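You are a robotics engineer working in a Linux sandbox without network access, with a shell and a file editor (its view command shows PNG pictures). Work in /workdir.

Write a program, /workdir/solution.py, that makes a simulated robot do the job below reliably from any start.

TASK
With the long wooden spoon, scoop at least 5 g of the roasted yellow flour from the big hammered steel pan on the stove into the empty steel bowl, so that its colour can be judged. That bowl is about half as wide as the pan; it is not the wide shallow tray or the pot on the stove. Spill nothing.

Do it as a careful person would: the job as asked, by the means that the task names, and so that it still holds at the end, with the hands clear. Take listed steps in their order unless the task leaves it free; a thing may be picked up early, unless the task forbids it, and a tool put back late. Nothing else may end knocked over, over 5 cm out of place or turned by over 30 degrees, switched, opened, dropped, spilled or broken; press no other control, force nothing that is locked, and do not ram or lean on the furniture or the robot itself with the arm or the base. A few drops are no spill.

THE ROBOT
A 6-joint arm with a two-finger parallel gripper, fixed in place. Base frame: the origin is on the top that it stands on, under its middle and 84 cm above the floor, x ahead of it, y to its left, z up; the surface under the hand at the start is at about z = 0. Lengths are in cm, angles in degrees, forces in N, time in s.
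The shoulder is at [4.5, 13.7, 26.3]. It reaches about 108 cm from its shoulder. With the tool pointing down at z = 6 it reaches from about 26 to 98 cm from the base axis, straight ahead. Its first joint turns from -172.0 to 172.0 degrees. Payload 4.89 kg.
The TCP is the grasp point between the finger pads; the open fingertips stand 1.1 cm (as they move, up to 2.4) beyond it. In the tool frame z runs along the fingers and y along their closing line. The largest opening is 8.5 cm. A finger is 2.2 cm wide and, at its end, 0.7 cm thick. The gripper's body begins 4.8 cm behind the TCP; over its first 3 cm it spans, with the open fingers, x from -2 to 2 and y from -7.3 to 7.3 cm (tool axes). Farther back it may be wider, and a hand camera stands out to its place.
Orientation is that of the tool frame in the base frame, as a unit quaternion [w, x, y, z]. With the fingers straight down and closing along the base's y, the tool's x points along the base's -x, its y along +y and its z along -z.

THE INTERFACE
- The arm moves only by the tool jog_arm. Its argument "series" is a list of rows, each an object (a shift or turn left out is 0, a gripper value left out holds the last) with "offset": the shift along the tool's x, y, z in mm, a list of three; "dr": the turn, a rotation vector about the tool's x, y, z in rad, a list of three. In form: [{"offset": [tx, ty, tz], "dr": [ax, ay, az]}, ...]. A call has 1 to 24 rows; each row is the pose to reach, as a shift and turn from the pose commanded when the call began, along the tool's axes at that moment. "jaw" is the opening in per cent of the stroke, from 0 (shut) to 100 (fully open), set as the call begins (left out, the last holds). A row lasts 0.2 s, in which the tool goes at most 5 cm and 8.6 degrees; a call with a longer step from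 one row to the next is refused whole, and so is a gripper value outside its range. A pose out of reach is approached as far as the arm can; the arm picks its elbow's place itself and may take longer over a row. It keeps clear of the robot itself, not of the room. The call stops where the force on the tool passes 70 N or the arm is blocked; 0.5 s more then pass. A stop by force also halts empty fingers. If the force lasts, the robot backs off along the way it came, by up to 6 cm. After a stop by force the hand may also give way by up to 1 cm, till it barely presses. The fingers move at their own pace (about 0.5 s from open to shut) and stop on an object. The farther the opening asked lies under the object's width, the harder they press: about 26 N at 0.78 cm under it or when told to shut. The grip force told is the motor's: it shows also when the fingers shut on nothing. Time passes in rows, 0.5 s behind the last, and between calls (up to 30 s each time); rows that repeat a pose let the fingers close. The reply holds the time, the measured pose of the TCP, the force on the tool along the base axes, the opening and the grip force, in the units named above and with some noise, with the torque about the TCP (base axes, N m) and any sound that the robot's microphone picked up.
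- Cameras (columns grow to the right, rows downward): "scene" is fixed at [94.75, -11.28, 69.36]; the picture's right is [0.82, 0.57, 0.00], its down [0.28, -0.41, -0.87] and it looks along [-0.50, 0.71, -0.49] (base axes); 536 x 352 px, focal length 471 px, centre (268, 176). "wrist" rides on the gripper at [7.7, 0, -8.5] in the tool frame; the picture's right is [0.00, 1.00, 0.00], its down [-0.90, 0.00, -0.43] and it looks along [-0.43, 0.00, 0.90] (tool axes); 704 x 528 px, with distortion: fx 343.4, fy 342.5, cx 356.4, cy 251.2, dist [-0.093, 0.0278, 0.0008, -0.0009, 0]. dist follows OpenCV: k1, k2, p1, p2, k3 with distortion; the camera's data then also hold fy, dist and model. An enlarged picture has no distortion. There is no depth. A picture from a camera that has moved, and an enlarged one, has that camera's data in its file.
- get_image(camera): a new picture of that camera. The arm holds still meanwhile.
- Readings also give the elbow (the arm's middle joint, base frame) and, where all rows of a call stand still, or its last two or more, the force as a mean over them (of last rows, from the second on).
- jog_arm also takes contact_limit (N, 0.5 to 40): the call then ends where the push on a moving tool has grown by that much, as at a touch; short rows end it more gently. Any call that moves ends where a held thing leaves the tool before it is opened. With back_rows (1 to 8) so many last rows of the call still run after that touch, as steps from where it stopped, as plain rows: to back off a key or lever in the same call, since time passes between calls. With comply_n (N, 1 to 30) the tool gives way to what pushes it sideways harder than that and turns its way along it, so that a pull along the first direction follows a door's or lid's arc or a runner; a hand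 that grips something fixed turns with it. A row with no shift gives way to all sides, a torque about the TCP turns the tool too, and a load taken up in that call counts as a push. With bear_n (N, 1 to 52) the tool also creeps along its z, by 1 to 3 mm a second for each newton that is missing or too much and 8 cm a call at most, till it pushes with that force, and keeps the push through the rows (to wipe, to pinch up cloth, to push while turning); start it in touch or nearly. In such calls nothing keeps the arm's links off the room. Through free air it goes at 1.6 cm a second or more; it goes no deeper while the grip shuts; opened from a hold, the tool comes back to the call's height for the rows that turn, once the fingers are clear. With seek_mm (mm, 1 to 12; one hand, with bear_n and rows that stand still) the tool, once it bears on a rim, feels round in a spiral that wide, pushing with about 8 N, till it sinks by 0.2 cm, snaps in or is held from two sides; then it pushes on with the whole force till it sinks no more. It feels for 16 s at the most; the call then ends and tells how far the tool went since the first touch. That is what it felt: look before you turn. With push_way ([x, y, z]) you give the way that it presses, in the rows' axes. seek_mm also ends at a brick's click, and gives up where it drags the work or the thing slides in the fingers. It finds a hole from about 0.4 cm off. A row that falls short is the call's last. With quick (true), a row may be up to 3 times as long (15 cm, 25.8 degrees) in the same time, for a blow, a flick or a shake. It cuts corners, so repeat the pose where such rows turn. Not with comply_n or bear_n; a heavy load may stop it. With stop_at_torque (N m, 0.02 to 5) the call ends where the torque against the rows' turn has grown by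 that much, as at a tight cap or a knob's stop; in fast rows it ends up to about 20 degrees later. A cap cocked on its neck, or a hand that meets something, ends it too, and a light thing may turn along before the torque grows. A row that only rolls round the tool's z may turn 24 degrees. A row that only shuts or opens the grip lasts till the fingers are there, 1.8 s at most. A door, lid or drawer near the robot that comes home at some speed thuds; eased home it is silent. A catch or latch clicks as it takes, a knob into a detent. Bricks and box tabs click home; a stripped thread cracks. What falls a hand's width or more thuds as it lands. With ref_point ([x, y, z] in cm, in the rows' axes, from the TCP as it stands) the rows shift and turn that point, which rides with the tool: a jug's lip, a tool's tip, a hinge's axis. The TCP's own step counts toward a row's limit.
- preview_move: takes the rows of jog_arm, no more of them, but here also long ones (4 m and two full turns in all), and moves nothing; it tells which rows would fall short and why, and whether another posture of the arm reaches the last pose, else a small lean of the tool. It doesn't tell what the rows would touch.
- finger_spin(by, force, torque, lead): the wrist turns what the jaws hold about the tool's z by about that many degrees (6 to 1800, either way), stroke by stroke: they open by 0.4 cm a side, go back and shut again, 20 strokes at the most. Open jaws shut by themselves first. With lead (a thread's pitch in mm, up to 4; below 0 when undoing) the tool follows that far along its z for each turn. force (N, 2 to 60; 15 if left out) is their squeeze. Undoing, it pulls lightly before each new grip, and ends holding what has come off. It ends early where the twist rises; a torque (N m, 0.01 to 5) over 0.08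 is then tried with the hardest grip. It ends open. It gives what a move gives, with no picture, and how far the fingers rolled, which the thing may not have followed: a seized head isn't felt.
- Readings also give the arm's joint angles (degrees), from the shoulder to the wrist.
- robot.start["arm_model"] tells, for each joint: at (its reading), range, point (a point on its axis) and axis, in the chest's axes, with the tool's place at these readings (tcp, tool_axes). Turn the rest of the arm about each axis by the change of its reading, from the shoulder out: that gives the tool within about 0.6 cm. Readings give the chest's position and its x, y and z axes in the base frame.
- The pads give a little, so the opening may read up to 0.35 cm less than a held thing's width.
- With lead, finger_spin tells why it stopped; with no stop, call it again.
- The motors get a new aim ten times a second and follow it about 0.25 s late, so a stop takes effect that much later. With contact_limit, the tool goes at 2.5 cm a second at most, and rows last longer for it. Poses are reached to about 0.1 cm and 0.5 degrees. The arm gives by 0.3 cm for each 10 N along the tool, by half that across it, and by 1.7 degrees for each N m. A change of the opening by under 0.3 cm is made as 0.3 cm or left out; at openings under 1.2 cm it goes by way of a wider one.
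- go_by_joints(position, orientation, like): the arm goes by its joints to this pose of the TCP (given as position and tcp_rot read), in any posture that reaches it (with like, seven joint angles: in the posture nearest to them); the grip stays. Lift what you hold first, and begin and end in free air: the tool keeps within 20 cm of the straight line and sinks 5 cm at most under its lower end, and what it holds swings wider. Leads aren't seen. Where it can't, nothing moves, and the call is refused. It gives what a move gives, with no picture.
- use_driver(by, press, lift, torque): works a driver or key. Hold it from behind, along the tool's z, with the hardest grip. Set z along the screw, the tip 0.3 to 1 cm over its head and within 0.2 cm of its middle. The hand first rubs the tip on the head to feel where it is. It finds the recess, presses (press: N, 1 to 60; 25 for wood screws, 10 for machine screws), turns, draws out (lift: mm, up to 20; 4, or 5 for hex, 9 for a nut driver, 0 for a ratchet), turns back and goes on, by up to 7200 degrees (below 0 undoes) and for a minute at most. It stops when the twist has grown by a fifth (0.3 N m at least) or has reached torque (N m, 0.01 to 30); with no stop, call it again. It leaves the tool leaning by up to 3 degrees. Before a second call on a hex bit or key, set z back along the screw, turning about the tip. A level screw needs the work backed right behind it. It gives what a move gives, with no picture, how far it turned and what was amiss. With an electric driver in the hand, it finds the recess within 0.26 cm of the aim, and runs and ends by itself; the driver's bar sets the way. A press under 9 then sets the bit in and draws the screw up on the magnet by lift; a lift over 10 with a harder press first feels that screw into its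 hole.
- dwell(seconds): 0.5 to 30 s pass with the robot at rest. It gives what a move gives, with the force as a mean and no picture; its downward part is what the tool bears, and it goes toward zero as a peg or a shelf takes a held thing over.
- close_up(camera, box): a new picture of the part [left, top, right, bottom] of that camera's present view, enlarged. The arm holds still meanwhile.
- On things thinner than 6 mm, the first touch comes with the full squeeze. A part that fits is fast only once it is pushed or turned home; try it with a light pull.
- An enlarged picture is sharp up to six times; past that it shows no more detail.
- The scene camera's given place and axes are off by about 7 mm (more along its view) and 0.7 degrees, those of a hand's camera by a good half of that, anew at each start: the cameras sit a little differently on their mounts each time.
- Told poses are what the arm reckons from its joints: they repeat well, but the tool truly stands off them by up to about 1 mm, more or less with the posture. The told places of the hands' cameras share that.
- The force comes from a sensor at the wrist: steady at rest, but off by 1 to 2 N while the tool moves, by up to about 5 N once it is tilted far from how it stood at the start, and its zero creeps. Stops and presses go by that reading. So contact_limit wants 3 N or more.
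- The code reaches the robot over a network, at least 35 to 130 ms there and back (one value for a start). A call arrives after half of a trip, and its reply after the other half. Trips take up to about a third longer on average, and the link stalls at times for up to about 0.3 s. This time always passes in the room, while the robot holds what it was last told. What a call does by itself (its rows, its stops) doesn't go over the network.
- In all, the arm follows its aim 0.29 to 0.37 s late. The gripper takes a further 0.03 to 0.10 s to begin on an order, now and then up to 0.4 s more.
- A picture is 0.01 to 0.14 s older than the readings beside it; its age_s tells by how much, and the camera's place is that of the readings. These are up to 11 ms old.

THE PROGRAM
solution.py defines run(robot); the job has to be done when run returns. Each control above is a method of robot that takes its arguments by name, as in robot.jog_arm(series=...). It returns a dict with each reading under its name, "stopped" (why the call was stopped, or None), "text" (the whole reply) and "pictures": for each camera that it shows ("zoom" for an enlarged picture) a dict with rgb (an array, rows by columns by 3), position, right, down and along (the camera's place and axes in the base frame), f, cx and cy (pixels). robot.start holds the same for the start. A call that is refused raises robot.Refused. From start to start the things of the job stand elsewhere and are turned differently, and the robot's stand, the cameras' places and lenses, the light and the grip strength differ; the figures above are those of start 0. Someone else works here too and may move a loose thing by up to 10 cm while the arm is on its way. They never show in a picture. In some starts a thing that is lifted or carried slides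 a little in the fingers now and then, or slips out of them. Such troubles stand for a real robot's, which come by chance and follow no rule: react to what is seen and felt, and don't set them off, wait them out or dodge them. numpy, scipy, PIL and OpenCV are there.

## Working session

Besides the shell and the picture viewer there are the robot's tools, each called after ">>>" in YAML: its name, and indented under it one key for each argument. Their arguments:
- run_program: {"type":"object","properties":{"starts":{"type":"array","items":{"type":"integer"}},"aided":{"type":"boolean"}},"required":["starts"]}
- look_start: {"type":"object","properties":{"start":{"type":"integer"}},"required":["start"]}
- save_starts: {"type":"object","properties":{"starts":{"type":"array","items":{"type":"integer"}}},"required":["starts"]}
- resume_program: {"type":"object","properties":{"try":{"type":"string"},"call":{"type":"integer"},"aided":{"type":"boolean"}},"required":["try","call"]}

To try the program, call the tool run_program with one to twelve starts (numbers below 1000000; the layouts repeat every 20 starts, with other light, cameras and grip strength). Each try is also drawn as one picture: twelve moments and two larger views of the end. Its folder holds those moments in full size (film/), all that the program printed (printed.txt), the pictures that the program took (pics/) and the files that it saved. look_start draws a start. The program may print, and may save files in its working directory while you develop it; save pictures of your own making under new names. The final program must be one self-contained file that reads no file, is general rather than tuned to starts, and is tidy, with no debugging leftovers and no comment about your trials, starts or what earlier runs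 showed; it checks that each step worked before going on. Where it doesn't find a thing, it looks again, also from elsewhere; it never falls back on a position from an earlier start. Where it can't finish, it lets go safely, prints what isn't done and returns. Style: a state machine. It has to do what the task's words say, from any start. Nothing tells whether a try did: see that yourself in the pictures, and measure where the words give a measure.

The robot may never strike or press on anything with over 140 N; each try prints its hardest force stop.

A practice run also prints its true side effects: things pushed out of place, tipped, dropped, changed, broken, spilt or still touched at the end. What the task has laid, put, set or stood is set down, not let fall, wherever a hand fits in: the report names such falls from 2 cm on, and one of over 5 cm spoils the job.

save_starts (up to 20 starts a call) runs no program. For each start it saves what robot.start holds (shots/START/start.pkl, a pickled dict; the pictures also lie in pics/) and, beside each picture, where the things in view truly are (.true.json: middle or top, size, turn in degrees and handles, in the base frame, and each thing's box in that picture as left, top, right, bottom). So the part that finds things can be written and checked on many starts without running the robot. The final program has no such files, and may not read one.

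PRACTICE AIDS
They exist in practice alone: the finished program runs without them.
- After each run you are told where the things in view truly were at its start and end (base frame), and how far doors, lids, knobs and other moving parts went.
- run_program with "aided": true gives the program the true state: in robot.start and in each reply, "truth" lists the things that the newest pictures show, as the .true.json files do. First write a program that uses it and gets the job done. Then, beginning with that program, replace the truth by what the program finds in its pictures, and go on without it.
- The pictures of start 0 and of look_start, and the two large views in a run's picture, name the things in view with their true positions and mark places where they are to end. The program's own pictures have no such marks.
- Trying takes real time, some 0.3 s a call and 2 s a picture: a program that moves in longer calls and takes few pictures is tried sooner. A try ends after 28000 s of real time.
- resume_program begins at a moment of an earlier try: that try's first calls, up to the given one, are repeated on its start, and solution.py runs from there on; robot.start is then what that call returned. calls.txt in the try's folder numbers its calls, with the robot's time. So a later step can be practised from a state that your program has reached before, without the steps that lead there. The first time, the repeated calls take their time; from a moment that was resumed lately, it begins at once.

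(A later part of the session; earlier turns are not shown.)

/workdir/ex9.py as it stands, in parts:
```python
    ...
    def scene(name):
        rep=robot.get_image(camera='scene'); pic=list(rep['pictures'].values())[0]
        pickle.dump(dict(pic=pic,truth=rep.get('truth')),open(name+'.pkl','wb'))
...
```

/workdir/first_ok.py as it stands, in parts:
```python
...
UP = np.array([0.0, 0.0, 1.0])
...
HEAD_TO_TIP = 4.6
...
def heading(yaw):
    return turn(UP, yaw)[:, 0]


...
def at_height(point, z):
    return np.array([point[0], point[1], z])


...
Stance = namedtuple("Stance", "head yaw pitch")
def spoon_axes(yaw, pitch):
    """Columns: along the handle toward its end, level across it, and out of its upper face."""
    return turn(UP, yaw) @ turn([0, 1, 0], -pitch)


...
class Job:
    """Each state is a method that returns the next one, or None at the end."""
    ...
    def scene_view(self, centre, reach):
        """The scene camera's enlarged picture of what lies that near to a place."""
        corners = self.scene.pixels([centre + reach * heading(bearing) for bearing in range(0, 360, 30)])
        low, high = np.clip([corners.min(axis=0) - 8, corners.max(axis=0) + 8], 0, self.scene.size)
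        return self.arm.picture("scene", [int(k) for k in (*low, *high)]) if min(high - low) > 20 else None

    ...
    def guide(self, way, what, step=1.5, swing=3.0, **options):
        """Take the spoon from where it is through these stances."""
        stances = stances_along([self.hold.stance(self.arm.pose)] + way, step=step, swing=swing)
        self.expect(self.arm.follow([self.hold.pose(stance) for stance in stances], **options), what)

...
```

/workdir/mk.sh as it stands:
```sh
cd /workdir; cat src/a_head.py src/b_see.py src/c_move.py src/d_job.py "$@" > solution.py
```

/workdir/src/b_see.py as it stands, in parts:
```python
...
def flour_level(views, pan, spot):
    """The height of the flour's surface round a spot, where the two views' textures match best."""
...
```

```bash
cd /workdir; cat > ex10.py <<'E'

def by_tip(tip, yaw, pitch):
    return Stance(tip + HEAD_TO_TIP * spoon_axes(yaw, pitch)[:, 0], yaw, pitch)
_lt=Job.look_twice
def look_twice(self,*a,**k):
    v=_lt(self,*a,**k)
    if not hasattr(self,'pan_views'): self.pan_views=v
    return v
Job.look_twice=look_twice
def scoop(self):
    head,yaw,pitch=self.rest
    rs=np.random.RandomState(int(abs(self.scene.eye.sum())*100)); L=rs.choice([2.5,3.5,4.5,5.5])
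    u,v=heading(yaw),heading(yaw+90)
    spot=self.pan.centre+4.5*v*np.sign((self.pan.centre-head)@v)
    level,match=flour_level(self.pan_views,self.pan,spot); print('L',L,'level',round(level,1))
    tip=head-HEAD_TO_TIP*spoon_axes(yaw,pitch)[:,0]
    see=lambda:self.scene_view(self.pan.centre,9)
    self.guide([Stance(head+0.8*UP,yaw,pitch)],'raise',step=0.2)
    steep=by_tip(tip+0.6*UP+0.5*u,yaw,55)
    self.guide([steep],'steep',step=0.5,swing=2.5)
    self.guide([by_tip(at_height(tip+3*u,self.pan.centre[2]),yaw,55)],'out',step=0.7); see()
    ax=spoon_axes(yaw,28)[:,0]; entry=at_height(spot+2*u,level)
    self.guide([by_tip(entry+3*ax+UP,yaw,28),by_tip(entry+1*ax,yaw,28)],'to',step=1.2,swing=4)
    self.guide([by_tip(entry-L*ax,yaw,28)],'dig',step=0.5); see()
    deep=entry-L*ax
    self.lifted=self.lifted._replace(head=at_height(deep+3.5*u,self.lifted.head[2]))
    self.guide([by_tip(at_height(deep-0.7*u,self.pan.centre[2]),yaw,10),self.lifted],'up',step=0.5,swing=1.5); see()
    return self.carry
Job.scoop=scoop
def aim(self):
    self.scene_view(self.bowl.centre+4*UP,7)
Job.aim=aim
E
bash mk.sh ex10.py dbg.py
```

```text
(no output)
```

>>> run_program:
  starts: [22,26,41,42,43,45,47,51]
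  aided: true

```text
start 22: the program ran to its end; ended at 67 s after 38 calls; force stops 0; side effects: spilled 4 ml or g; wooden spoon is still touched; something was spilt; picture: runs/017_start22/film.png
truly, at the start (base frame, cm): wooden spoon middle [72.8, 48.3, 18.8], turned -26.0 degrees; hammered steel kadhai pan middle [65.0, 55.0, 16.1], turned 0.0 degrees; large steel bowl middle [35.0, 46.0, 3.0], turned 0.0 degrees
truly, at the end (base frame, cm): wooden spoon middle [43.0, 39.7, 12.4], turned -36.0 degrees; hammered steel kadhai pan middle [65.0, 55.0, 16.1], turned 0.0 degrees; large steel bowl middle [35.0, 46.0, 3.0], turned 0.0 degrees; pot tongs handle middle [64.1, 31.0, 1.3], turned to -6.0 degrees (shut -6.0, open 35.0); steel pot tongs middle [62.8, 28.6, 1.6], turned -119.0 degrees; steel almond bowl middle [41.5, 21.5, 2.0], turned 0.0 degrees; left brass burner middle [64.7, 54.2, 10.3], turned 0.0 degrees; black pan support middle [64.7, 54.2, 10.3], turned 36.0 degrees; steel cashew bowl middle [30.5, 22.0, 2.0], turned 0.0 degrees; left gas knob middle [81.7, 37.7, 4.9], turned to -0.0 degrees (shut 0.0, open 180.0)
truly, parts that move: pot tongs handle turns from -6 (shut) to 35 (open) degrees: -6 at the start, -6 to -6 on the way, -6 at the end; dial turns from 0 (shut) to 355 (open) degrees: 0 at the start, 0 to 0 on the way, 0 at the end; left gas knob turns from 0 (shut) to 180 (open) degrees: -0 at the start, -0 to -0 on the way, -0 at the end; middle gas knob turns from 0 (shut) to 180 (open) degrees: -0 at the start, -0 to -0 on the way, -0 at the end; right gas knob turns from 0 (shut) to 180 (open) degrees: -0 at the start, -0 to -0 on the way, -0 at the end; lighter plunger slides from 0 (shut) to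 14 (open) mm: -0 at the start, -0 to -0 on the way, -0 at the end
L 5.5 level 18.4

start 26: the program ran to its end; ended at 62 s after 38 calls; force stops 0; side effects: wooden spoon is still touched; picture: runs/017_start26/film.png
truly, at the start (base frame, cm): wooden spoon middle [72.8, 48.3, 18.8], turned -26.0 degrees; hammered steel kadhai pan middle [65.0, 55.0, 16.1], turned 0.0 degrees; large steel bowl middle [35.0, 46.0, 3.0], turned 0.0 degrees
truly, at the end (base frame, cm): wooden spoon middle [44.2, 39.0, 12.7], turned -36.0 degrees; hammered steel kadhai pan middle [65.0, 55.0, 16.1], turned 0.0 degrees; large steel bowl middle [35.0, 46.0, 3.0], turned 0.0 degrees; pot tongs handle middle [64.1, 31.0, 1.3], turned to -6.0 degrees (shut -6.0, open 35.0); steel pot tongs middle [62.8, 28.6, 1.6], turned -119.0 degrees; steel almond bowl middle [41.5, 21.5, 2.0], turned 0.0 degrees; left brass burner middle [64.7, 54.2, 10.3], turned 0.0 degrees; black pan support middle [64.7, 54.2, 10.3], turned 36.0 degrees; steel cashew bowl middle [30.5, 22.0, 2.0], turned 0.0 degrees; left gas knob middle [81.7, 37.7, 4.9], turned to -0.0 degrees (shut 0.0, open 180.0); steel raisin bowl middle [19.5, 21.0, 2.0], turned 0.0 degrees; steel ghee bowl middle [85.3, 23.9, 2.4], turned 0.0 degrees; steel ghee spoon middle [87.0, 21.1, 3.5], turned -50.0 degrees; middle gas knob middle [92.6, 37.7, 4.9], turned to -0.0 degrees (shut 0.0, open 180.0)
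truly, parts that move: left gas knob turns from 0 (shut) to 180 (open) degrees: -0 at the start, -0 to -0 on the way, -0 at the end; pot tongs handle turns from -6 (shut) to 35 (open) degrees: -6 at the start, -6 to -6 on the way, -6 at the end; dial turns from 0 (shut) to 355 (open) degrees: 0 at the start, 0 to 0 on the way, 0 at the end; middle gas knob turns from 0 (shut) to 180 (open) degrees: -0 at the start, -0 to -0 on the way, -0 at the end; right gas knob turns from 0 (shut) to 180 (open) degrees: -0 at the start, -0 to -0 on the way, -0 at the end; lighter plunger slides from 0 (shut) to 14 (open) mm: -0 at the start, -0 to -0 on the way, -0 at the end
L 2.5 level 18.3

start 41: the program ran to its end; ended at 64 s after 38 calls; force stops 0; side effects: wooden spoon is still touched; picture: runs/017_start41/film.png
truly, at the start (base frame, cm): wooden spoon middle [62.8, 48.3, 18.8], turned -26.0 degrees; hammered steel kadhai pan middle [55.0, 55.0, 16.1], turned 0.0 degrees; large steel bowl middle [25.0, 46.0, 3.0], turned 0.0 degrees; big steel spoon middle [-6.0, 44.3, 0.2], turned 12.0 degrees
truly, at the end (base frame, cm): wooden spoon middle [34.1, 39.2, 12.6], turned -38.0 degrees; hammered steel kadhai pan middle [55.0, 55.0, 16.1], turned 0.0 degrees; large steel bowl middle [25.0, 46.0, 3.0], turned 0.0 degrees; pot tongs handle middle [54.1, 31.0, 1.3], turned to -6.0 degrees (shut -6.0, open 35.0); steel pot tongs middle [52.8, 28.6, 1.6], turned -119.0 degrees; steel almond bowl middle [31.5, 21.5, 2.0], turned 0.0 degrees; left brass burner middle [54.7, 54.2, 10.3], turned 0.0 degrees; black pan support middle [54.7, 54.2, 10.3], turned 36.0 degrees; steel raisin bowl middle [9.5, 21.0, 2.0], turned 0.0 degrees
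truly, parts that move: left gas knob turns from 0 (shut) to 180 (open) degrees: -0 at the start, -0 to -0 on the way, -0 at the end; pot tongs handle turns from -6 (shut) to 35 (open) degrees: -6 at the start, -6 to -6 on the way, -6 at the end; dial turns from 0 (shut) to 355 (open) degrees: 0 at the start, 0 to 0 on the way, 0 at the end; middle gas knob turns from 0 (shut) to 180 (open) degrees: -0 at the start, -0 to -0 on the way, -0 at the end; right gas knob turns from 0 (shut) to 180 (open) degrees: -0 at the start, -0 to -0 on the way, -0 at the end; lighter plunger slides from 0 (shut) to 14 (open) mm: -0 at the start, -0 to -0 on the way, -0 at the end
L 2.5 level 17.9

start 42: the program ran to its end; ended at 68 s after 39 calls; force stops 0; side effects: spilled 5 ml or g; wooden spoon is still touched; something was spilt; picture: runs/017_start42/film.png
truly, at the start (base frame, cm): wooden spoon middle [72.8, 48.3, 18.8], turned -26.0 degrees; hammered steel kadhai pan middle [65.0, 55.0, 16.1], turned 0.0 degrees; large steel bowl middle [35.0, 46.0, 3.0], turned 0.0 degrees; big steel spoon middle [4.0, 44.3, 0.2], turned 12.0 degrees; steel sugar bowl middle [1.0, 25.0, 3.1], turned 0.0 degrees; steel raisin bowl middle [19.5, 21.0, 2.0], turned 0.0 degrees; wide steel mixing tray middle [6.0, 74.0, 2.0], turned 0.0 degrees
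truly, at the end (base frame, cm): wooden spoon middle [44.9, 38.6, 12.8], turned -38.0 degrees; hammered steel kadhai pan middle [65.0, 55.0, 16.1], turned 0.0 degrees; large steel bowl middle [35.0, 46.0, 3.0], turned 0.0 degrees; pot tongs handle middle [64.1, 31.0, 1.3], turned to -6.0 degrees (shut -6.0, open 35.0); steel pot tongs middle [62.8, 28.6, 1.6], turned -119.0 degrees; left brass burner middle [64.7, 54.2, 10.3], turned 0.0 degrees; black pan support middle [64.7, 54.2, 10.3], turned 36.0 degrees; left gas knob middle [81.7, 37.7, 4.9], turned to -0.0 degrees (shut 0.0, open 180.0); steel ghee bowl middle [85.3, 23.9, 2.4], turned 0.0 degrees; middle gas knob middle [92.6, 37.7, 4.9], turned to -0.0 degrees (shut 0.0, open 180.0)
truly, parts that move: left gas knob turns from 0 (shut) to 180 (open) degrees: -0 at the start, -0 to -0 on the way, -0 at the end; pot tongs handle turns from -6 (shut) to 35 (open) degrees: -6 at the start, -6 to -6 on the way, -6 at the end; dial turns from 0 (shut) to 355 (open) degrees: 0 at the start, 0 to 0 on the way, 0 at the end; middle gas knob turns from 0 (shut) to 180 (open) degrees: -0 at the start, -0 to -0 on the way, -0 at the end; right gas knob turns from 0 (shut) to 180 (open) degrees: -0 at the start, -0 to -0 on the way, -0 at the end
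L 4.5 level 17.8

start 43: the program ran to its end; ended at 63 s after 39 calls; force stops 0; side effects: wooden spoon is still touched; picture: runs/017_start43/film.png
truly, at the start (base frame, cm): wooden spoon middle [67.8, 48.3, 18.8], turned -26.0 degrees; hammered steel kadhai pan middle [60.0, 55.0, 16.1], turned 0.0 degrees; large steel bowl middle [30.0, 46.0, 3.0], turned 0.0 degrees; left brass burner middle [59.7, 54.2, 10.3], turned 0.0 degrees; black pan support middle [59.7, 54.2, 10.3], turned 36.0 degrees; pot tongs handle middle [59.1, 31.0, 1.3], turned to -6.0 degrees (shut -6.0, open 35.0); steel pot tongs middle [57.8, 28.6, 1.6], turned -119.0 degrees; steel almond bowl middle [36.5, 21.5, 2.0], turned 0.0 degrees; steel cashew bowl middle [25.5, 22.0, 2.0], turned 0.0 degrees; left gas knob middle [76.7, 37.7, 4.9], turned to -0.0 degrees (shut 0.0, open 180.0)
truly, at the end (base frame, cm): wooden spoon middle [38.9, 38.3, 12.8], turned -41.0 degrees; hammered steel kadhai pan middle [60.0, 55.0, 16.1], turned 0.0 degrees; large steel bowl middle [30.0, 46.0, 3.0], turned 0.0 degrees; pot tongs handle middle [59.1, 31.0, 1.3], turned to -6.0 degrees (shut -6.0, open 35.0); steel almond bowl middle [36.5, 21.5, 2.0], turned 0.0 degrees; steel pot tongs middle [57.8, 28.6, 1.6], turned -119.0 degrees; steel cashew bowl middle [25.5, 22.0, 2.0], turned 0.0 degrees; left brass burner middle [59.7, 54.2, 10.3], turned 0.0 degrees; black pan support middle [59.7, 54.2, 10.3], turned 36.0 degrees; left gas knob middle [76.7, 37.7, 4.9], turned to -0.0 degrees (shut 0.0, open 180.0); steel raisin bowl middle [14.5, 21.0, 2.0], turned 0.0 degrees; steel ghee bowl middle [80.3, 23.9, 2.4], turned 0.0 degrees; steel ghee spoon middle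 [82.0, 21.1, 3.5], turned -50.0 degrees
truly, parts that move: pot tongs handle turns from -6 (shut) to 35 (open) degrees: -6 at the start, -6 to -6 on the way, -6 at the end; left gas knob turns from 0 (shut) to 180 (open) degrees: -0 at the start, -0 to -0 on the way, -0 at the end; dial turns from 0 (shut) to 355 (open) degrees: 0 at the start, 0 to 0 on the way, 0 at the end; middle gas knob turns from 0 (shut) to 180 (open) degrees: -0 at the start, -0 to -0 on the way, -0 at the end; right gas knob turns from 0 (shut) to 180 (open) degrees: -0 at the start, -0 to -0 on the way, -0 at the end
L 3.5 level 18.2

start 45: the program ran to its end; ended at 65 s after 38 calls; force stops 0; side effects: wooden spoon is still touched; picture: runs/017_start45/film.png
truly, at the start (base frame, cm): wooden spoon middle [72.8, 48.3, 18.8], turned -26.0 degrees; hammered steel kadhai pan middle [65.0, 55.0, 16.1], turned 0.0 degrees; large steel bowl middle [35.0, 46.0, 3.0], turned 0.0 degrees; big steel spoon middle [4.0, 44.3, 0.2], turned 12.0 degrees
truly, at the end (base frame, cm): wooden spoon middle [43.7, 38.4, 12.7], turned -41.0 degrees; hammered steel kadhai pan middle [65.0, 55.0, 16.1], turned 0.0 degrees; large steel bowl middle [35.0, 46.0, 3.0], turned 0.0 degrees; steel almond bowl middle [41.5, 21.5, 2.0], turned 0.0 degrees; pot tongs handle middle [64.1, 31.0, 1.3], turned to -6.0 degrees (shut -6.0, open 35.0); steel pot tongs middle [62.8, 28.6, 1.6], turned -119.0 degrees; steel cashew bowl middle [30.5, 22.0, 2.0], turned 0.0 degrees; left brass burner middle [64.7, 54.2, 10.3], turned 0.0 degrees; black pan support middle [64.7, 54.2, 10.3], turned 36.0 degrees; left gas knob middle [81.7, 37.7, 4.9], turned to -0.0 degrees (shut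 0.0, open 180.0)
truly, parts that move: pot tongs handle turns from -6 (shut) to 35 (open) degrees: -6 at the start, -6 to -6 on the way, -6 at the end; left gas knob turns from 0 (shut) to 180 (open) degrees: -0 at the start, -0 to -0 on the way, -0 at the end; dial turns from 0 (shut) to 355 (open) degrees: 0 at the start, 0 to 0 on the way, 0 at the end; middle gas knob turns from 0 (shut) to 180 (open) degrees: -0 at the start, -0 to -0 on the way, -0 at the end; right gas knob turns from 0 (shut) to 180 (open) degrees: -0 at the start, -0 to -0 on the way, -0 at the end; lighter plunger slides from 0 (shut) to 14 (open) mm: -0 at the start, -0 to -0 on the way, -0 at the end
L 3.5 level 18.3

start 47: the program ran to its end; ended at 64 s after 38 calls; force stops 0; side effects: wooden spoon is still touched; picture: runs/017_start47/film.png
truly, at the start (base frame, cm): wooden spoon middle [72.8, 48.3, 18.8], turned -26.0 degrees; hammered steel kadhai pan middle [65.0, 55.0, 16.1], turned 0.0 degrees; large steel bowl middle [35.0, 46.0, 3.0], turned 0.0 degrees; steel almond bowl middle [41.5, 21.5, 2.0], turned 0.0 degrees; steel cashew bowl middle [30.5, 22.0, 2.0], turned 0.0 degrees; black pan support middle [64.7, 54.2, 10.3], turned 36.0 degrees; pot tongs handle middle [64.1, 31.0, 1.3], turned to -6.0 degrees (shut -6.0, open 35.0); steel pot tongs middle [62.8, 28.6, 1.6], turned -119.0 degrees
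truly, at the end (base frame, cm): wooden spoon middle [43.8, 38.5, 12.7], turned -41.0 degrees; hammered steel kadhai pan middle [65.0, 55.0, 16.1], turned 0.0 degrees; large steel bowl middle [35.0, 46.0, 3.0], turned 0.0 degrees; pot tongs handle middle [64.1, 31.0, 1.3], turned to -6.0 degrees (shut -6.0, open 35.0); steel almond bowl middle [41.5, 21.5, 2.0], turned 0.0 degrees; steel pot tongs middle [62.8, 28.6, 1.6], turned -119.0 degrees; steel cashew bowl middle [30.5, 22.0, 2.0], turned 0.0 degrees; left brass burner middle [64.7, 54.2, 10.3], turned 0.0 degrees; black pan support middle [64.7, 54.2, 10.3], turned 36.0 degrees; left gas knob middle [81.7, 37.7, 4.9], turned to -0.0 degrees (shut 0.0, open 180.0); steel raisin bowl middle [19.5, 21.0, 2.0], turned 0.0 degrees
truly, parts that move: pot tongs handle turns from -6 (shut) to 35 (open) degrees: -6 at the start, -6 to -6 on the way, -6 at the end; left gas knob turns from 0 (shut) to 180 (open) degrees: -0 at the start, -0 to -0 on the way, -0 at the end; dial turns from 0 (shut) to 355 (open) degrees: 0 at the start, 0 to 0 on the way, 0 at the end; middle gas knob turns from 0 (shut) to 180 (open) degrees: -0 at the start, -0 to -0 on the way, -0 at the end; right gas knob turns from 0 (shut) to 180 (open) degrees: -0 at the start, -0 to -0 on the way, -0 at the end; lighter plunger slides from 0 (shut) to 14 (open) mm: -0 at the start, -0 to -0 on the way, -0 at the end
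L 3.5 level 18.3

start 51: the program ran to its end; ended at 63 s after 39 calls; force stops 0; side effects: wooden spoon is still touched; picture: runs/017_start51/film.png
truly, at the start (base frame, cm): wooden spoon middle [72.8, 48.3, 18.8], turned -26.0 degrees; hammered steel kadhai pan middle [65.0, 55.0, 16.1], turned 0.0 degrees; large steel bowl middle [35.0, 46.0, 3.0], turned 0.0 degrees; dial middle [32.0, 77.0, 4.8], turned to 0.0 degrees (shut 0.0, open 355.0); black pan support middle [64.7, 54.2, 10.3], turned 36.0 degrees; kitchen timer middle [32.0, 77.0, 1.7], turned -12.0 degrees
truly, at the end (base frame, cm): wooden spoon middle [43.8, 38.5, 12.7], turned -41.0 degrees; hammered steel kadhai pan middle [65.0, 55.0, 16.1], turned 0.0 degrees; large steel bowl middle [35.0, 46.0, 3.0], turned 0.0 degrees; pot tongs handle middle [64.1, 31.0, 1.3], turned to -6.0 degrees (shut -6.0, open 35.0); steel pot tongs middle [62.8, 28.6, 1.6], turned -119.0 degrees; steel almond bowl middle [41.5, 21.5, 2.0], turned 0.0 degrees; left brass burner middle [64.7, 54.2, 10.3], turned 0.0 degrees; black pan support middle [64.7, 54.2, 10.3], turned 36.0 degrees; steel cashew bowl middle [30.5, 22.0, 2.0], turned 0.0 degrees; left gas knob middle [81.7, 37.7, 4.9], turned to -0.0 degrees (shut 0.0, open 180.0)
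truly, parts that move: dial turns from 0 (shut) to 355 (open) degrees: 0 at the start, 0 to 0 on the way, 0 at the end; pot tongs handle turns from -6 (shut) to 35 (open) degrees: -6 at the start, -6 to -6 on the way, -6 at the end; left gas knob turns from 0 (shut) to 180 (open) degrees: -0 at the start, -0 to -0 on the way, -0 at the end; middle gas knob turns from 0 (shut) to 180 (open) degrees: -0 at the start, -0 to -0 on the way, -0 at the end; right gas knob turns from 0 (shut) to 180 (open) degrees: -0 at the start, -0 to -0 on the way, -0 at the end
L 2.5 level 18.3
```

```bash
cd /workdir && cat mk.sh && wc -l src/*.py && cat src/a_head.py src/b_see.py
```

```text
cd /workdir; cat src/a_head.py src/b_see.py src/c_move.py src/d_job.py "$@" > solution.py
   50 src/a_head.py
  219 src/b_see.py
  140 src/c_move.py
  411 src/d_job.py
  820 total
"""Scoop roasted flour from the pan into the empty steel bowl with the wooden spoon.

The hand camera measures the pan, the bowl and the spoon from above. The hand then takes the
handle from the side, by its flat faces, so that the loaded spoon cannot swivel down. It scoops,
carries the spoon level, tips it low inside the bowl, lays it back and checks the bowl.

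Lengths are in cm and angles in degrees, in the base frame unless said otherwise.
"""
from collections import Counter, namedtuple
from itertools import product

import cv2
import numpy as np
from scipy.optimize import least_squares
from scipy.spatial.transform import Rotation

UP = np.array([0.0, 0.0, 1.0])

# The spoon's own measures.
END_TO_GRIP = 8.1       # from the handle's end to where it is gripped
END_TO_HEAD = 28.6      # and to the middle of the head
HEAD_TO_TIP = 4.6
HANDLE_WIDTH = 2.2

Pose = namedtuple("Pose", "position axes")
# A level circle; support is the share of it that was seen as an edge.
Rim = namedtuple("Rim", "centre radius support")


# ---------------------------------------------------------------- geometry

def unit(vector):
    return np.asarray(vector, float) / np.linalg.norm(vector)


def turn(axis, degrees):
    return Rotation.from_rotvec(unit(axis) * np.radians(degrees)).as_matrix()


def heading(yaw):
    return turn(UP, yaw)[:, 0]


def level_distance(a, b):
    return np.linalg.norm((np.asarray(a) - b)[..., :2], axis=-1)


def at_height(point, z):
    return np.array([point[0], point[1], z])


# ---------------------------------------------------------------- seeing

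class View:
    """A picture with its camera."""

    def __init__(self, picture):
        rgb = cv2.GaussianBlur(np.ascontiguousarray(picture["rgb"]), (0, 0), 0.7)
        self.hsv = cv2.cvtColor(rgb, cv2.COLOR_RGB2HSV)
        self.grey = cv2.cvtColor(rgb, cv2.COLOR_RGB2GRAY).astype(np.float32)
        self.size = np.array(self.grey.shape[::-1])
        self.eye = np.array(picture["position"], float)
        left, _, right = np.linalg.svd([picture["right"], picture["down"], picture["along"]])
        self.axes = left @ right
        self.focal = np.array([picture["f"], picture.get("fy", picture["f"])], float)
        self.middle = np.array([picture["cx"], picture["cy"]], float)
        self.distortion = np.array(picture.get("dist", np.zeros(5)), float)

    def pixels(self, points):
        local = (np.asarray(points) - self.eye) @ self.axes.T
        depth = np.maximum(local[..., 2], 1e-3)
        x, y = np.clip(local[..., 0] / depth, -3, 3), np.clip(local[..., 1] / depth, -3, 3)
        k1, k2, p1, p2, k3 = self.distortion
        r2 = x * x + y * y
        gain = 1 + r2 * (k1 + r2 * (k2 + r2 * k3))
        bent = np.stack([x * gain + 2 * p1 * x * y + p2 * (r2 + 2 * x * x),
                         y * gain + 2 * p2 * x * y + p1 * (r2 + 2 * y * y)], axis=-1)
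        return bent * self.focal + self.middle

    def rays(self, pixels):
        flat = (np.asarray(pixels, float).reshape(-1, 1, 2) - self.middle) / self.focal
        flat = cv2.undistortPoints(flat, np.eye(3), self.distortion).reshape(-1, 2)
        return np.c_[flat, np.ones(len(flat))] @ self.axes

    def on_plane(self, pixels, origin, normal=UP):
        rays = self.rays(pixels)
        return self.eye + rays * ((origin - self.eye) @ normal / (rays @ normal))[:, None]

    def sample(self, image, points):
        """The image's values at a grid of points, and which of these lie in the picture."""
        pixels = self.pixels(points).astype(np.float32)
        inside = np.all((pixels > 1) & (pixels < self.size - 2), axis=-1)
        values = cv2.remap(image, pixels, None, cv2.INTER_LINEAR, borderMode=cv2.BORDER_REPLICATE)
        return values, inside

    def colour_mask(self, low, high):
        mask = cv2.inRange(self.hsv, low, high) // 255
        return cv2.morphologyEx(mask, cv2.MORPH_OPEN, np.ones((3, 3), np.uint8))

    def flour_mask(self):
        return self.colour_mask((18, 90, 45), (36, 255, 255))

    def wood_mask(self):
        return self.colour_mask((5, 70, 45), (16, 200, 255))


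def patches(mask, least):
    """The pixels of each connected patch of a mask, the largest first."""
    count, labels, stats, _ = cv2.connectedComponentsWithStats(mask)
    order = sorted(range(1, count), key=lambda k: -stats[k, cv2.CC_STAT_AREA])
    return [np.argwhere(labels == k)[:, ::-1] for k in order if stats[k, cv2.CC_STAT_AREA] >= least]


def level_grid(centre, reach, cell):
    steps = np.arange(-round(reach / cell), round(reach / cell) + 1) * cell
    x, y = np.meshgrid(steps, steps)
    return np.stack([x, y, np.zeros_like(x)], axis=-1) + centre


def find_flour(view, height):
    """The middle of the largest bed of yellow, taken to lie at that height."""
    mask = cv2.morphologyEx(view.flour_mask(), cv2.MORPH_CLOSE, np.ones((7, 7), np.uint8))
    found = patches(mask, 600)
    return np.median(view.on_plane(found[0], height * UP), axis=0) if found else None


def edge_directions(view, grid):
    """The directions of the edges on a level grid, as the cosine and sine of twice their angle."""
    cell = grid[0, 1, 0] - grid[0, 0, 0]
    blur = 0.5 * cell * view.focal[0] / np.linalg.norm(grid.mean(axis=(0, 1)) - view.eye)
    grey, inside = view.sample(cv2.GaussianBlur(view.grey, (0, 0), max(blur, 0.3)), grid)
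    dy, dx = np.gradient(np.log(grey + 20))
    xx, yy, xy = (cv2.GaussianBlur(part, (0, 0), 0.8) for part in (dx * dx, dy * dy, dx * dy))
    return np.stack([xx - yy, 2 * xy]) * (inside / (xx + yy + 0.005)).astype(np.float32)


def search_rims(views, around, reach, heights, radii, cell=0.25, most=1):
    """The level circles near a place that fit the views' edges best."""
    rings = []
    for radius in radii:
        x, y = np.moveaxis(level_grid(np.zeros(3), radius + 2 * cell, cell)[..., :2], -1, 0)
        weight = np.exp(-0.5 * ((np.hypot(x, y) - radius) / (0.7 * cell)) ** 2)
        angle = 2 * np.arctan2(y, x)
        rings.append((np.stack([np.cos(angle), np.sin(angle)]) * weight / weight.sum()).astype(np.float32))
    grid = level_grid(at_height(around, 0), reach + max(radii), cell)
    best = np.zeros(grid.shape[:2] + (3,))
    for height in heights:
        field = np.mean([edge_directions(view, grid + height * UP) for view in views], axis=0)
        for radius, ring in zip(radii, rings):
            score = sum(cv2.filter2D(f, -1, k, borderType=cv2.BORDER_CONSTANT) for f, k in zip(field, ring))
            better = score > best[..., 0]
            best[better, 0], best[better, 1:] = score[better], (height, radius)
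    best[level_distance(grid, around) > reach, 0] = 0
    rims = []
    while len(rims) < most and best[..., 0].max() > 0:
        where = np.unravel_index(best[..., 0].argmax(), grid.shape[:2])
        score, height, radius = best[where]
        rims.append(Rim(grid[where] + height * UP, radius, score))
        best[level_distance(grid, grid[where]) < radius, 0] = 0
    return rims


def rim_edge_pixels(view, rim, band, spokes=90):
    """Along each spoke, the pixel near the rim where its bright lip ends toward the outside."""
    angles = np.linspace(0, 2 * np.pi, spokes, endpoint=False)
    outward = np.stack([np.cos(angles), np.sin(angles), np.zeros(spokes)], axis=-1)
    radii = rim.radius + np.arange(-band, band, 0.04)
    points = rim.centre + outward[:, None] * radii[None, :, None]
    grey, inside = view.sample(view.grey, points)
    fall = np.log(grey[:, :-6] + 20) - np.log(grey[:, 6:] + 20)
    clear = (fall.max(axis=1) > 0.15) & inside.all(axis=1)
    return view.pixels(points[np.arange(spokes), fall.argmax(axis=1) + 3])[clear]


def fit_rim(views, rim, spokes=90):
    """Refine a rim on the edges of two or more views."""
    def misses(values, edges):
        return np.concatenate([level_distance(view.on_plane(pixels, values[:3]), values[:3]) - values[3]
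                               for view, pixels in edges])

    for band in (1.0, 0.7, 0.5):
        edges = [(view, rim_edge_pixels(view, rim, band, spokes)) for view in views]
        if min(len(pixels) for _, pixels in edges) < spokes / 6:
            return rim._replace(support=0.0)
        fit = least_squares(misses, np.r_[rim.centre, rim.radius], args=(edges,), loss="cauchy", f_scale=0.1)
        rim = Rim(fit.x[:3], fit.x[3], np.sum(np.abs(fit.fun) < 0.2) / (spokes * len(views)))
    return rim


def fit_bar(points, start):
    """The middle line of a bar's points in a plane, as (near point, far end), seen from start."""
    middle = points.mean(axis=0)
    _, _, (along, across, _) = np.linalg.svd(points - middle, full_matrices=False)
    along = along * np.sign((middle - start) @ along)
    s, t = (points - middle) @ along, (points - middle) @ across
    slices = [t[(s >= low) & (s < low + 0.5)] for low in np.arange(s.min(), s.max(), 0.5)]
    rows = np.array([(s.min() + 0.5 * k + 0.25, (part.max() + part.min()) / 2, np.ptp(part))
                     for k, part in enumerate(slices) if len(part) > 3]).reshape(-1, 3)
    if len(rows) < 8:
        return None
    width = np.median(rows[:, 2])
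    rows = rows[np.abs(rows[:, 2] - width) < 0.25 * width]
    if len(rows) < 6:
        return None
    line = least_squares(lambda c: np.polyval(c, rows[:, 0]) - rows[:, 1], [0, 0],
                         loss="cauchy", f_scale=0.05).x
    on_line = np.abs(t - np.polyval(line, s)) < 0.25 * width
    if not on_line.any():
        return None
    return [middle + along * k + across * np.polyval(line, k) for k in (rows[0, 0], s[on_line].max())]


def handle_over_rim(view, pan):
    """The wooden bar that crosses the pan's rim, projected on the rim's level."""
    for pixels in patches(view.wood_mask(), 200):
        points = view.on_plane(pixels, pan.centre)
        out = level_distance(points, pan.centre) - pan.radius
        if out.min() < -1 and out.max() > 2:
            return fit_bar(points[out > -4], pan.centre)
    return None


def handle_in_space(views, bars):
    """The handle's end and its direction toward that end, from its middle lines in two views."""
    normals = [unit(np.cross(near - view.eye, end - view.eye)) for view, (near, end) in zip(views, bars)]
    along = unit(np.cross(*normals))
    along *= np.sign(along @ (bars[0][1] - bars[0][0]))
    ends = []
    for view, (_, end), other, normal in zip(views, bars, views[::-1], normals[::-1]):
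        ray = end - view.eye
        ends.append(view.eye + ray * ((other.eye - view.eye) @ normal) / (ray @ normal))
    return np.mean(ends, axis=0), along, np.linalg.norm(ends[0] - ends[1])


def bowl_contents(views, bowl):
    """The share of the bowl that is white from every side, and the area (cm2) that flour covers."""
    cell = 0.15
    grid = level_grid(at_height(bowl.centre, bowl.centre[2] / 3), bowl.radius, cell)
    floor = level_distance(grid, bowl.centre) < 0.8 * bowl.radius
    white = min(np.mean(view.sample(view.grey, grid)[0][floor] > 0.85 * np.percentile(view.grey, 99))
                for view in views)
    flour = np.all([view.sample(view.flour_mask(), grid)[0][floor] for view in views], axis=0)
    return white, flour.sum() * cell ** 2


def handle_edge_on(view, frame):
    """The middle line of the handle's near edge, in the frame whose x the handle should lie on."""
    across = frame.axes[:, 1]
    edge = frame.position + across * np.sign((view.eye - frame.position) @ across) * HANDLE_WIDTH / 2
    for pixels in patches(view.wood_mask(), 400):
        points = (view.on_plane(pixels, edge, across) - edge) @ frame.axes
        points = points[(points[:, 0] > 1) & (points[:, 0] < 14) & (np.abs(points[:, 2]) < 3)]
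        bar = fit_bar(points, np.zeros(3)) if len(points) > 200 else None
        if bar is not None and unit(bar[1] - bar[0])[0] > 0.95:
            return bar
    return None


def flour_level(views, pan, spot):
    """The height of the flour's surface round a spot, where the two views' textures match best."""
    grains = [cv2.GaussianBlur(view.grey, (0, 0), 1.5) - cv2.GaussianBlur(view.grey, (0, 0), 10) for view in views]
    heights = pan.centre[2] + np.arange(-8, 2, 0.1)
    match = []
    for height in heights:
        grid = level_grid(at_height(spot, height), 2.0, 0.1)
        a, b = (view.sample(grain, grid)[0].ravel() for view, grain in zip(views, grains))
        match.append(np.corrcoef(a, b)[0, 1])
    return heights[np.argmax(match)], max(match)
```

```bash
cd /workdir && cat src/c_move.py
```

```text
# ---------------------------------------------------------------- moving

class Setback(Exception):
    """A step did not work out."""


class SpoonLost(Exception):
    """The fingers no longer hold the spoon."""


def blend(a, b, share):
    swing = Rotation.from_matrix(a.axes.T @ b.axes).as_rotvec()
    return Pose(a.position + share * (b.position - a.position),
                a.axes @ Rotation.from_rotvec(share * swing).as_matrix())


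def angle_between(a, b):
    return np.degrees(Rotation.from_matrix(a.axes.T @ b.axes).magnitude())


class Kinematics:
    """The arm's six joints, from the model that the robot gives."""

    def __init__(self, start):
        model = start["arm_model"]
        chest, axes = np.array(start["chest position"]), np.array(start["chest axes"])
        self.used = np.linalg.norm(model["axis"], axis=1) > 0.5
        self.home = np.array(model["at"])[self.used]
        self.low, self.high = np.array(model["range"])[self.used].T
        self.low[2] = max(self.low[2], 20)  # never with a stretched elbow
        self.points = np.array(model["point"])[self.used] @ axes + chest
        self.pivots = np.array([unit(axis) for axis in np.array(model["axis"])[self.used] @ axes])
        self.tool = Pose(np.array(model["tcp"]) @ axes + chest, (np.array(model["tool_axes"]) @ axes).T)

    def forward(self, joints):
        turns = Rotation.from_rotvec(self.pivots * np.radians(joints - self.home)[:, None]).as_matrix()
        axes, shift, points, pivots = np.eye(3), np.zeros(3), [], []
        for point, pivot, own in zip(self.points, self.pivots, turns):
            points.append(axes @ point + shift)
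            pivots.append(axes @ pivot)
            shift, axes = shift + axes @ (point - own @ point), axes @ own
        return Pose(axes @ self.tool.position + shift, axes @ self.tool.axes), np.array(points), np.array(pivots)

    def solve(self, pose, joints):
        """The joint angles for a pose, found from the given ones; None where there are none."""
        for _ in range(40):
            now, points, pivots = self.forward(joints)
            error = np.r_[pose.position - now.position,
                          30 * Rotation.from_matrix(pose.axes @ now.axes.T).as_rotvec()]
            if np.linalg.norm(error) < 0.05:
                joints = self.low + (joints - self.low) % 360
                return joints if np.all((joints > self.low + 2) & (joints < self.high - 2)) else None
            jacobian = np.r_[np.cross(pivots, now.position - points).T, 30 * pivots.T]
            step = np.degrees(jacobian.T @ np.linalg.solve(jacobian @ jacobian.T + 0.5 * np.eye(6), error))
            joints = joints + step * min(1, 20 / np.abs(step).max())
        return None

    def high_wrist(self, pose):
        """The elbow-up posture for a pose that keeps the wrist highest above the worktop."""
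        seeds = [np.r_[self.home[:3], bend, swing, roll]
                 for bend in (0, 90, 180) for swing in (-60, 60) for roll in (-90, 90)]
        found = [joints for joints in (self.solve(pose, seed) for seed in seeds) if joints is not None]
        return max(found, key=lambda joints: self.forward(joints)[1][3, 2], default=None)

    def can_follow(self, poses, joints, margin):
        """Whether the poses can be passed in this posture, that far from the wrist's dead point."""
        for pose in poses:
            after = self.solve(pose, joints)
            if after is None or np.abs(after - joints).max() > 45 or abs(after[4]) < margin:
                return False
            joints = after
        return True


class Arm:
    """The robot's controls, with poses in the base frame."""

    def __init__(self, robot):
        self.robot = robot
        self.kinematics = Kinematics(robot.start)
        self.holding = False
        self.note(robot.start)
        camera = View(robot.start["pictures"]["wrist"])
        self.camera = Pose((camera.eye - self.pose.position) @ self.pose.axes, camera.axes @ self.pose.axes)

    def note(self, reply):
        w, x, y, z = reply["tcp_rot"]
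        self.pose = Pose(np.array(reply["position"], float), Rotation.from_quat([x, y, z, w]).as_matrix())
        self.joints = np.array(reply["joint angles"])[self.kinematics.used]
        self.opening = reply["gripper_width"]
        if self.holding and self.opening < 0.3:
            self.holding = False
            raise SpoonLost
        return reply["stopped"]

    def follow(self, poses, **options):
        """Pass through the poses, one a row. Returns why the arm stopped early, if it did."""
        for first in range(0, len(poses), 24):
            now = self.pose
            rows = [{"offset": (10 * (pose.position - now.position) @ now.axes).tolist(),
                     "dr": Rotation.from_matrix(now.axes.T @ pose.axes).as_rotvec().tolist()}
                    for pose in poses[first:first + 24]]
            stopped = self.note(self.robot.jog_arm(series=rows, **options))
            if stopped:
                return stopped
        if np.linalg.norm(self.pose.position - poses[-1].position) > 1.5:
            return "the arm fell short of its aim"
        return None

    def move(self, goal, step=4.0, **options):
        rows = int(max(np.linalg.norm(goal.position - self.pose.position) / step,
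                       angle_between(self.pose, goal) / 7)) + 1
        return self.follow([blend(self.pose, goal, (k + 1) / rows) for k in range(rows)], **options)

    def shift(self, by, **options):
        return self.move(Pose(self.pose.position + by, self.pose.axes), **options)

    def set_jaw(self, jaw):
        return self.follow([self.pose] * 4, jaw=jaw)

    def change_posture(self, pose, joints):
        like = np.zeros(len(self.kinematics.used))
        like[self.kinematics.used] = joints
        x, y, z, w = Rotation.from_matrix(pose.axes).as_quat().tolist()
        return self.note(self.robot.go_by_joints(position=pose.position.tolist(),
                                                 orientation=[w, x, y, z], like=like.tolist()))

    def viewpoint(self, eye, target):
        """The pose with the hand camera at eye and the target just clear of the fingers in its picture."""
        along = unit(target - eye)
        down = unit(np.cross(along, np.cross(UP, target)))
        right = np.cross(down, along)
        axes = turn(right, -8) @ np.array([right, down, along]).T @ self.camera.axes
        return Pose(eye - axes @ self.camera.position, axes)

    def picture(self, camera, box=None):
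        reply = self.robot.close_up(camera=camera, box=box) if box else self.robot.get_image(camera=camera)
        return View(next(iter(reply["pictures"].values())))
```

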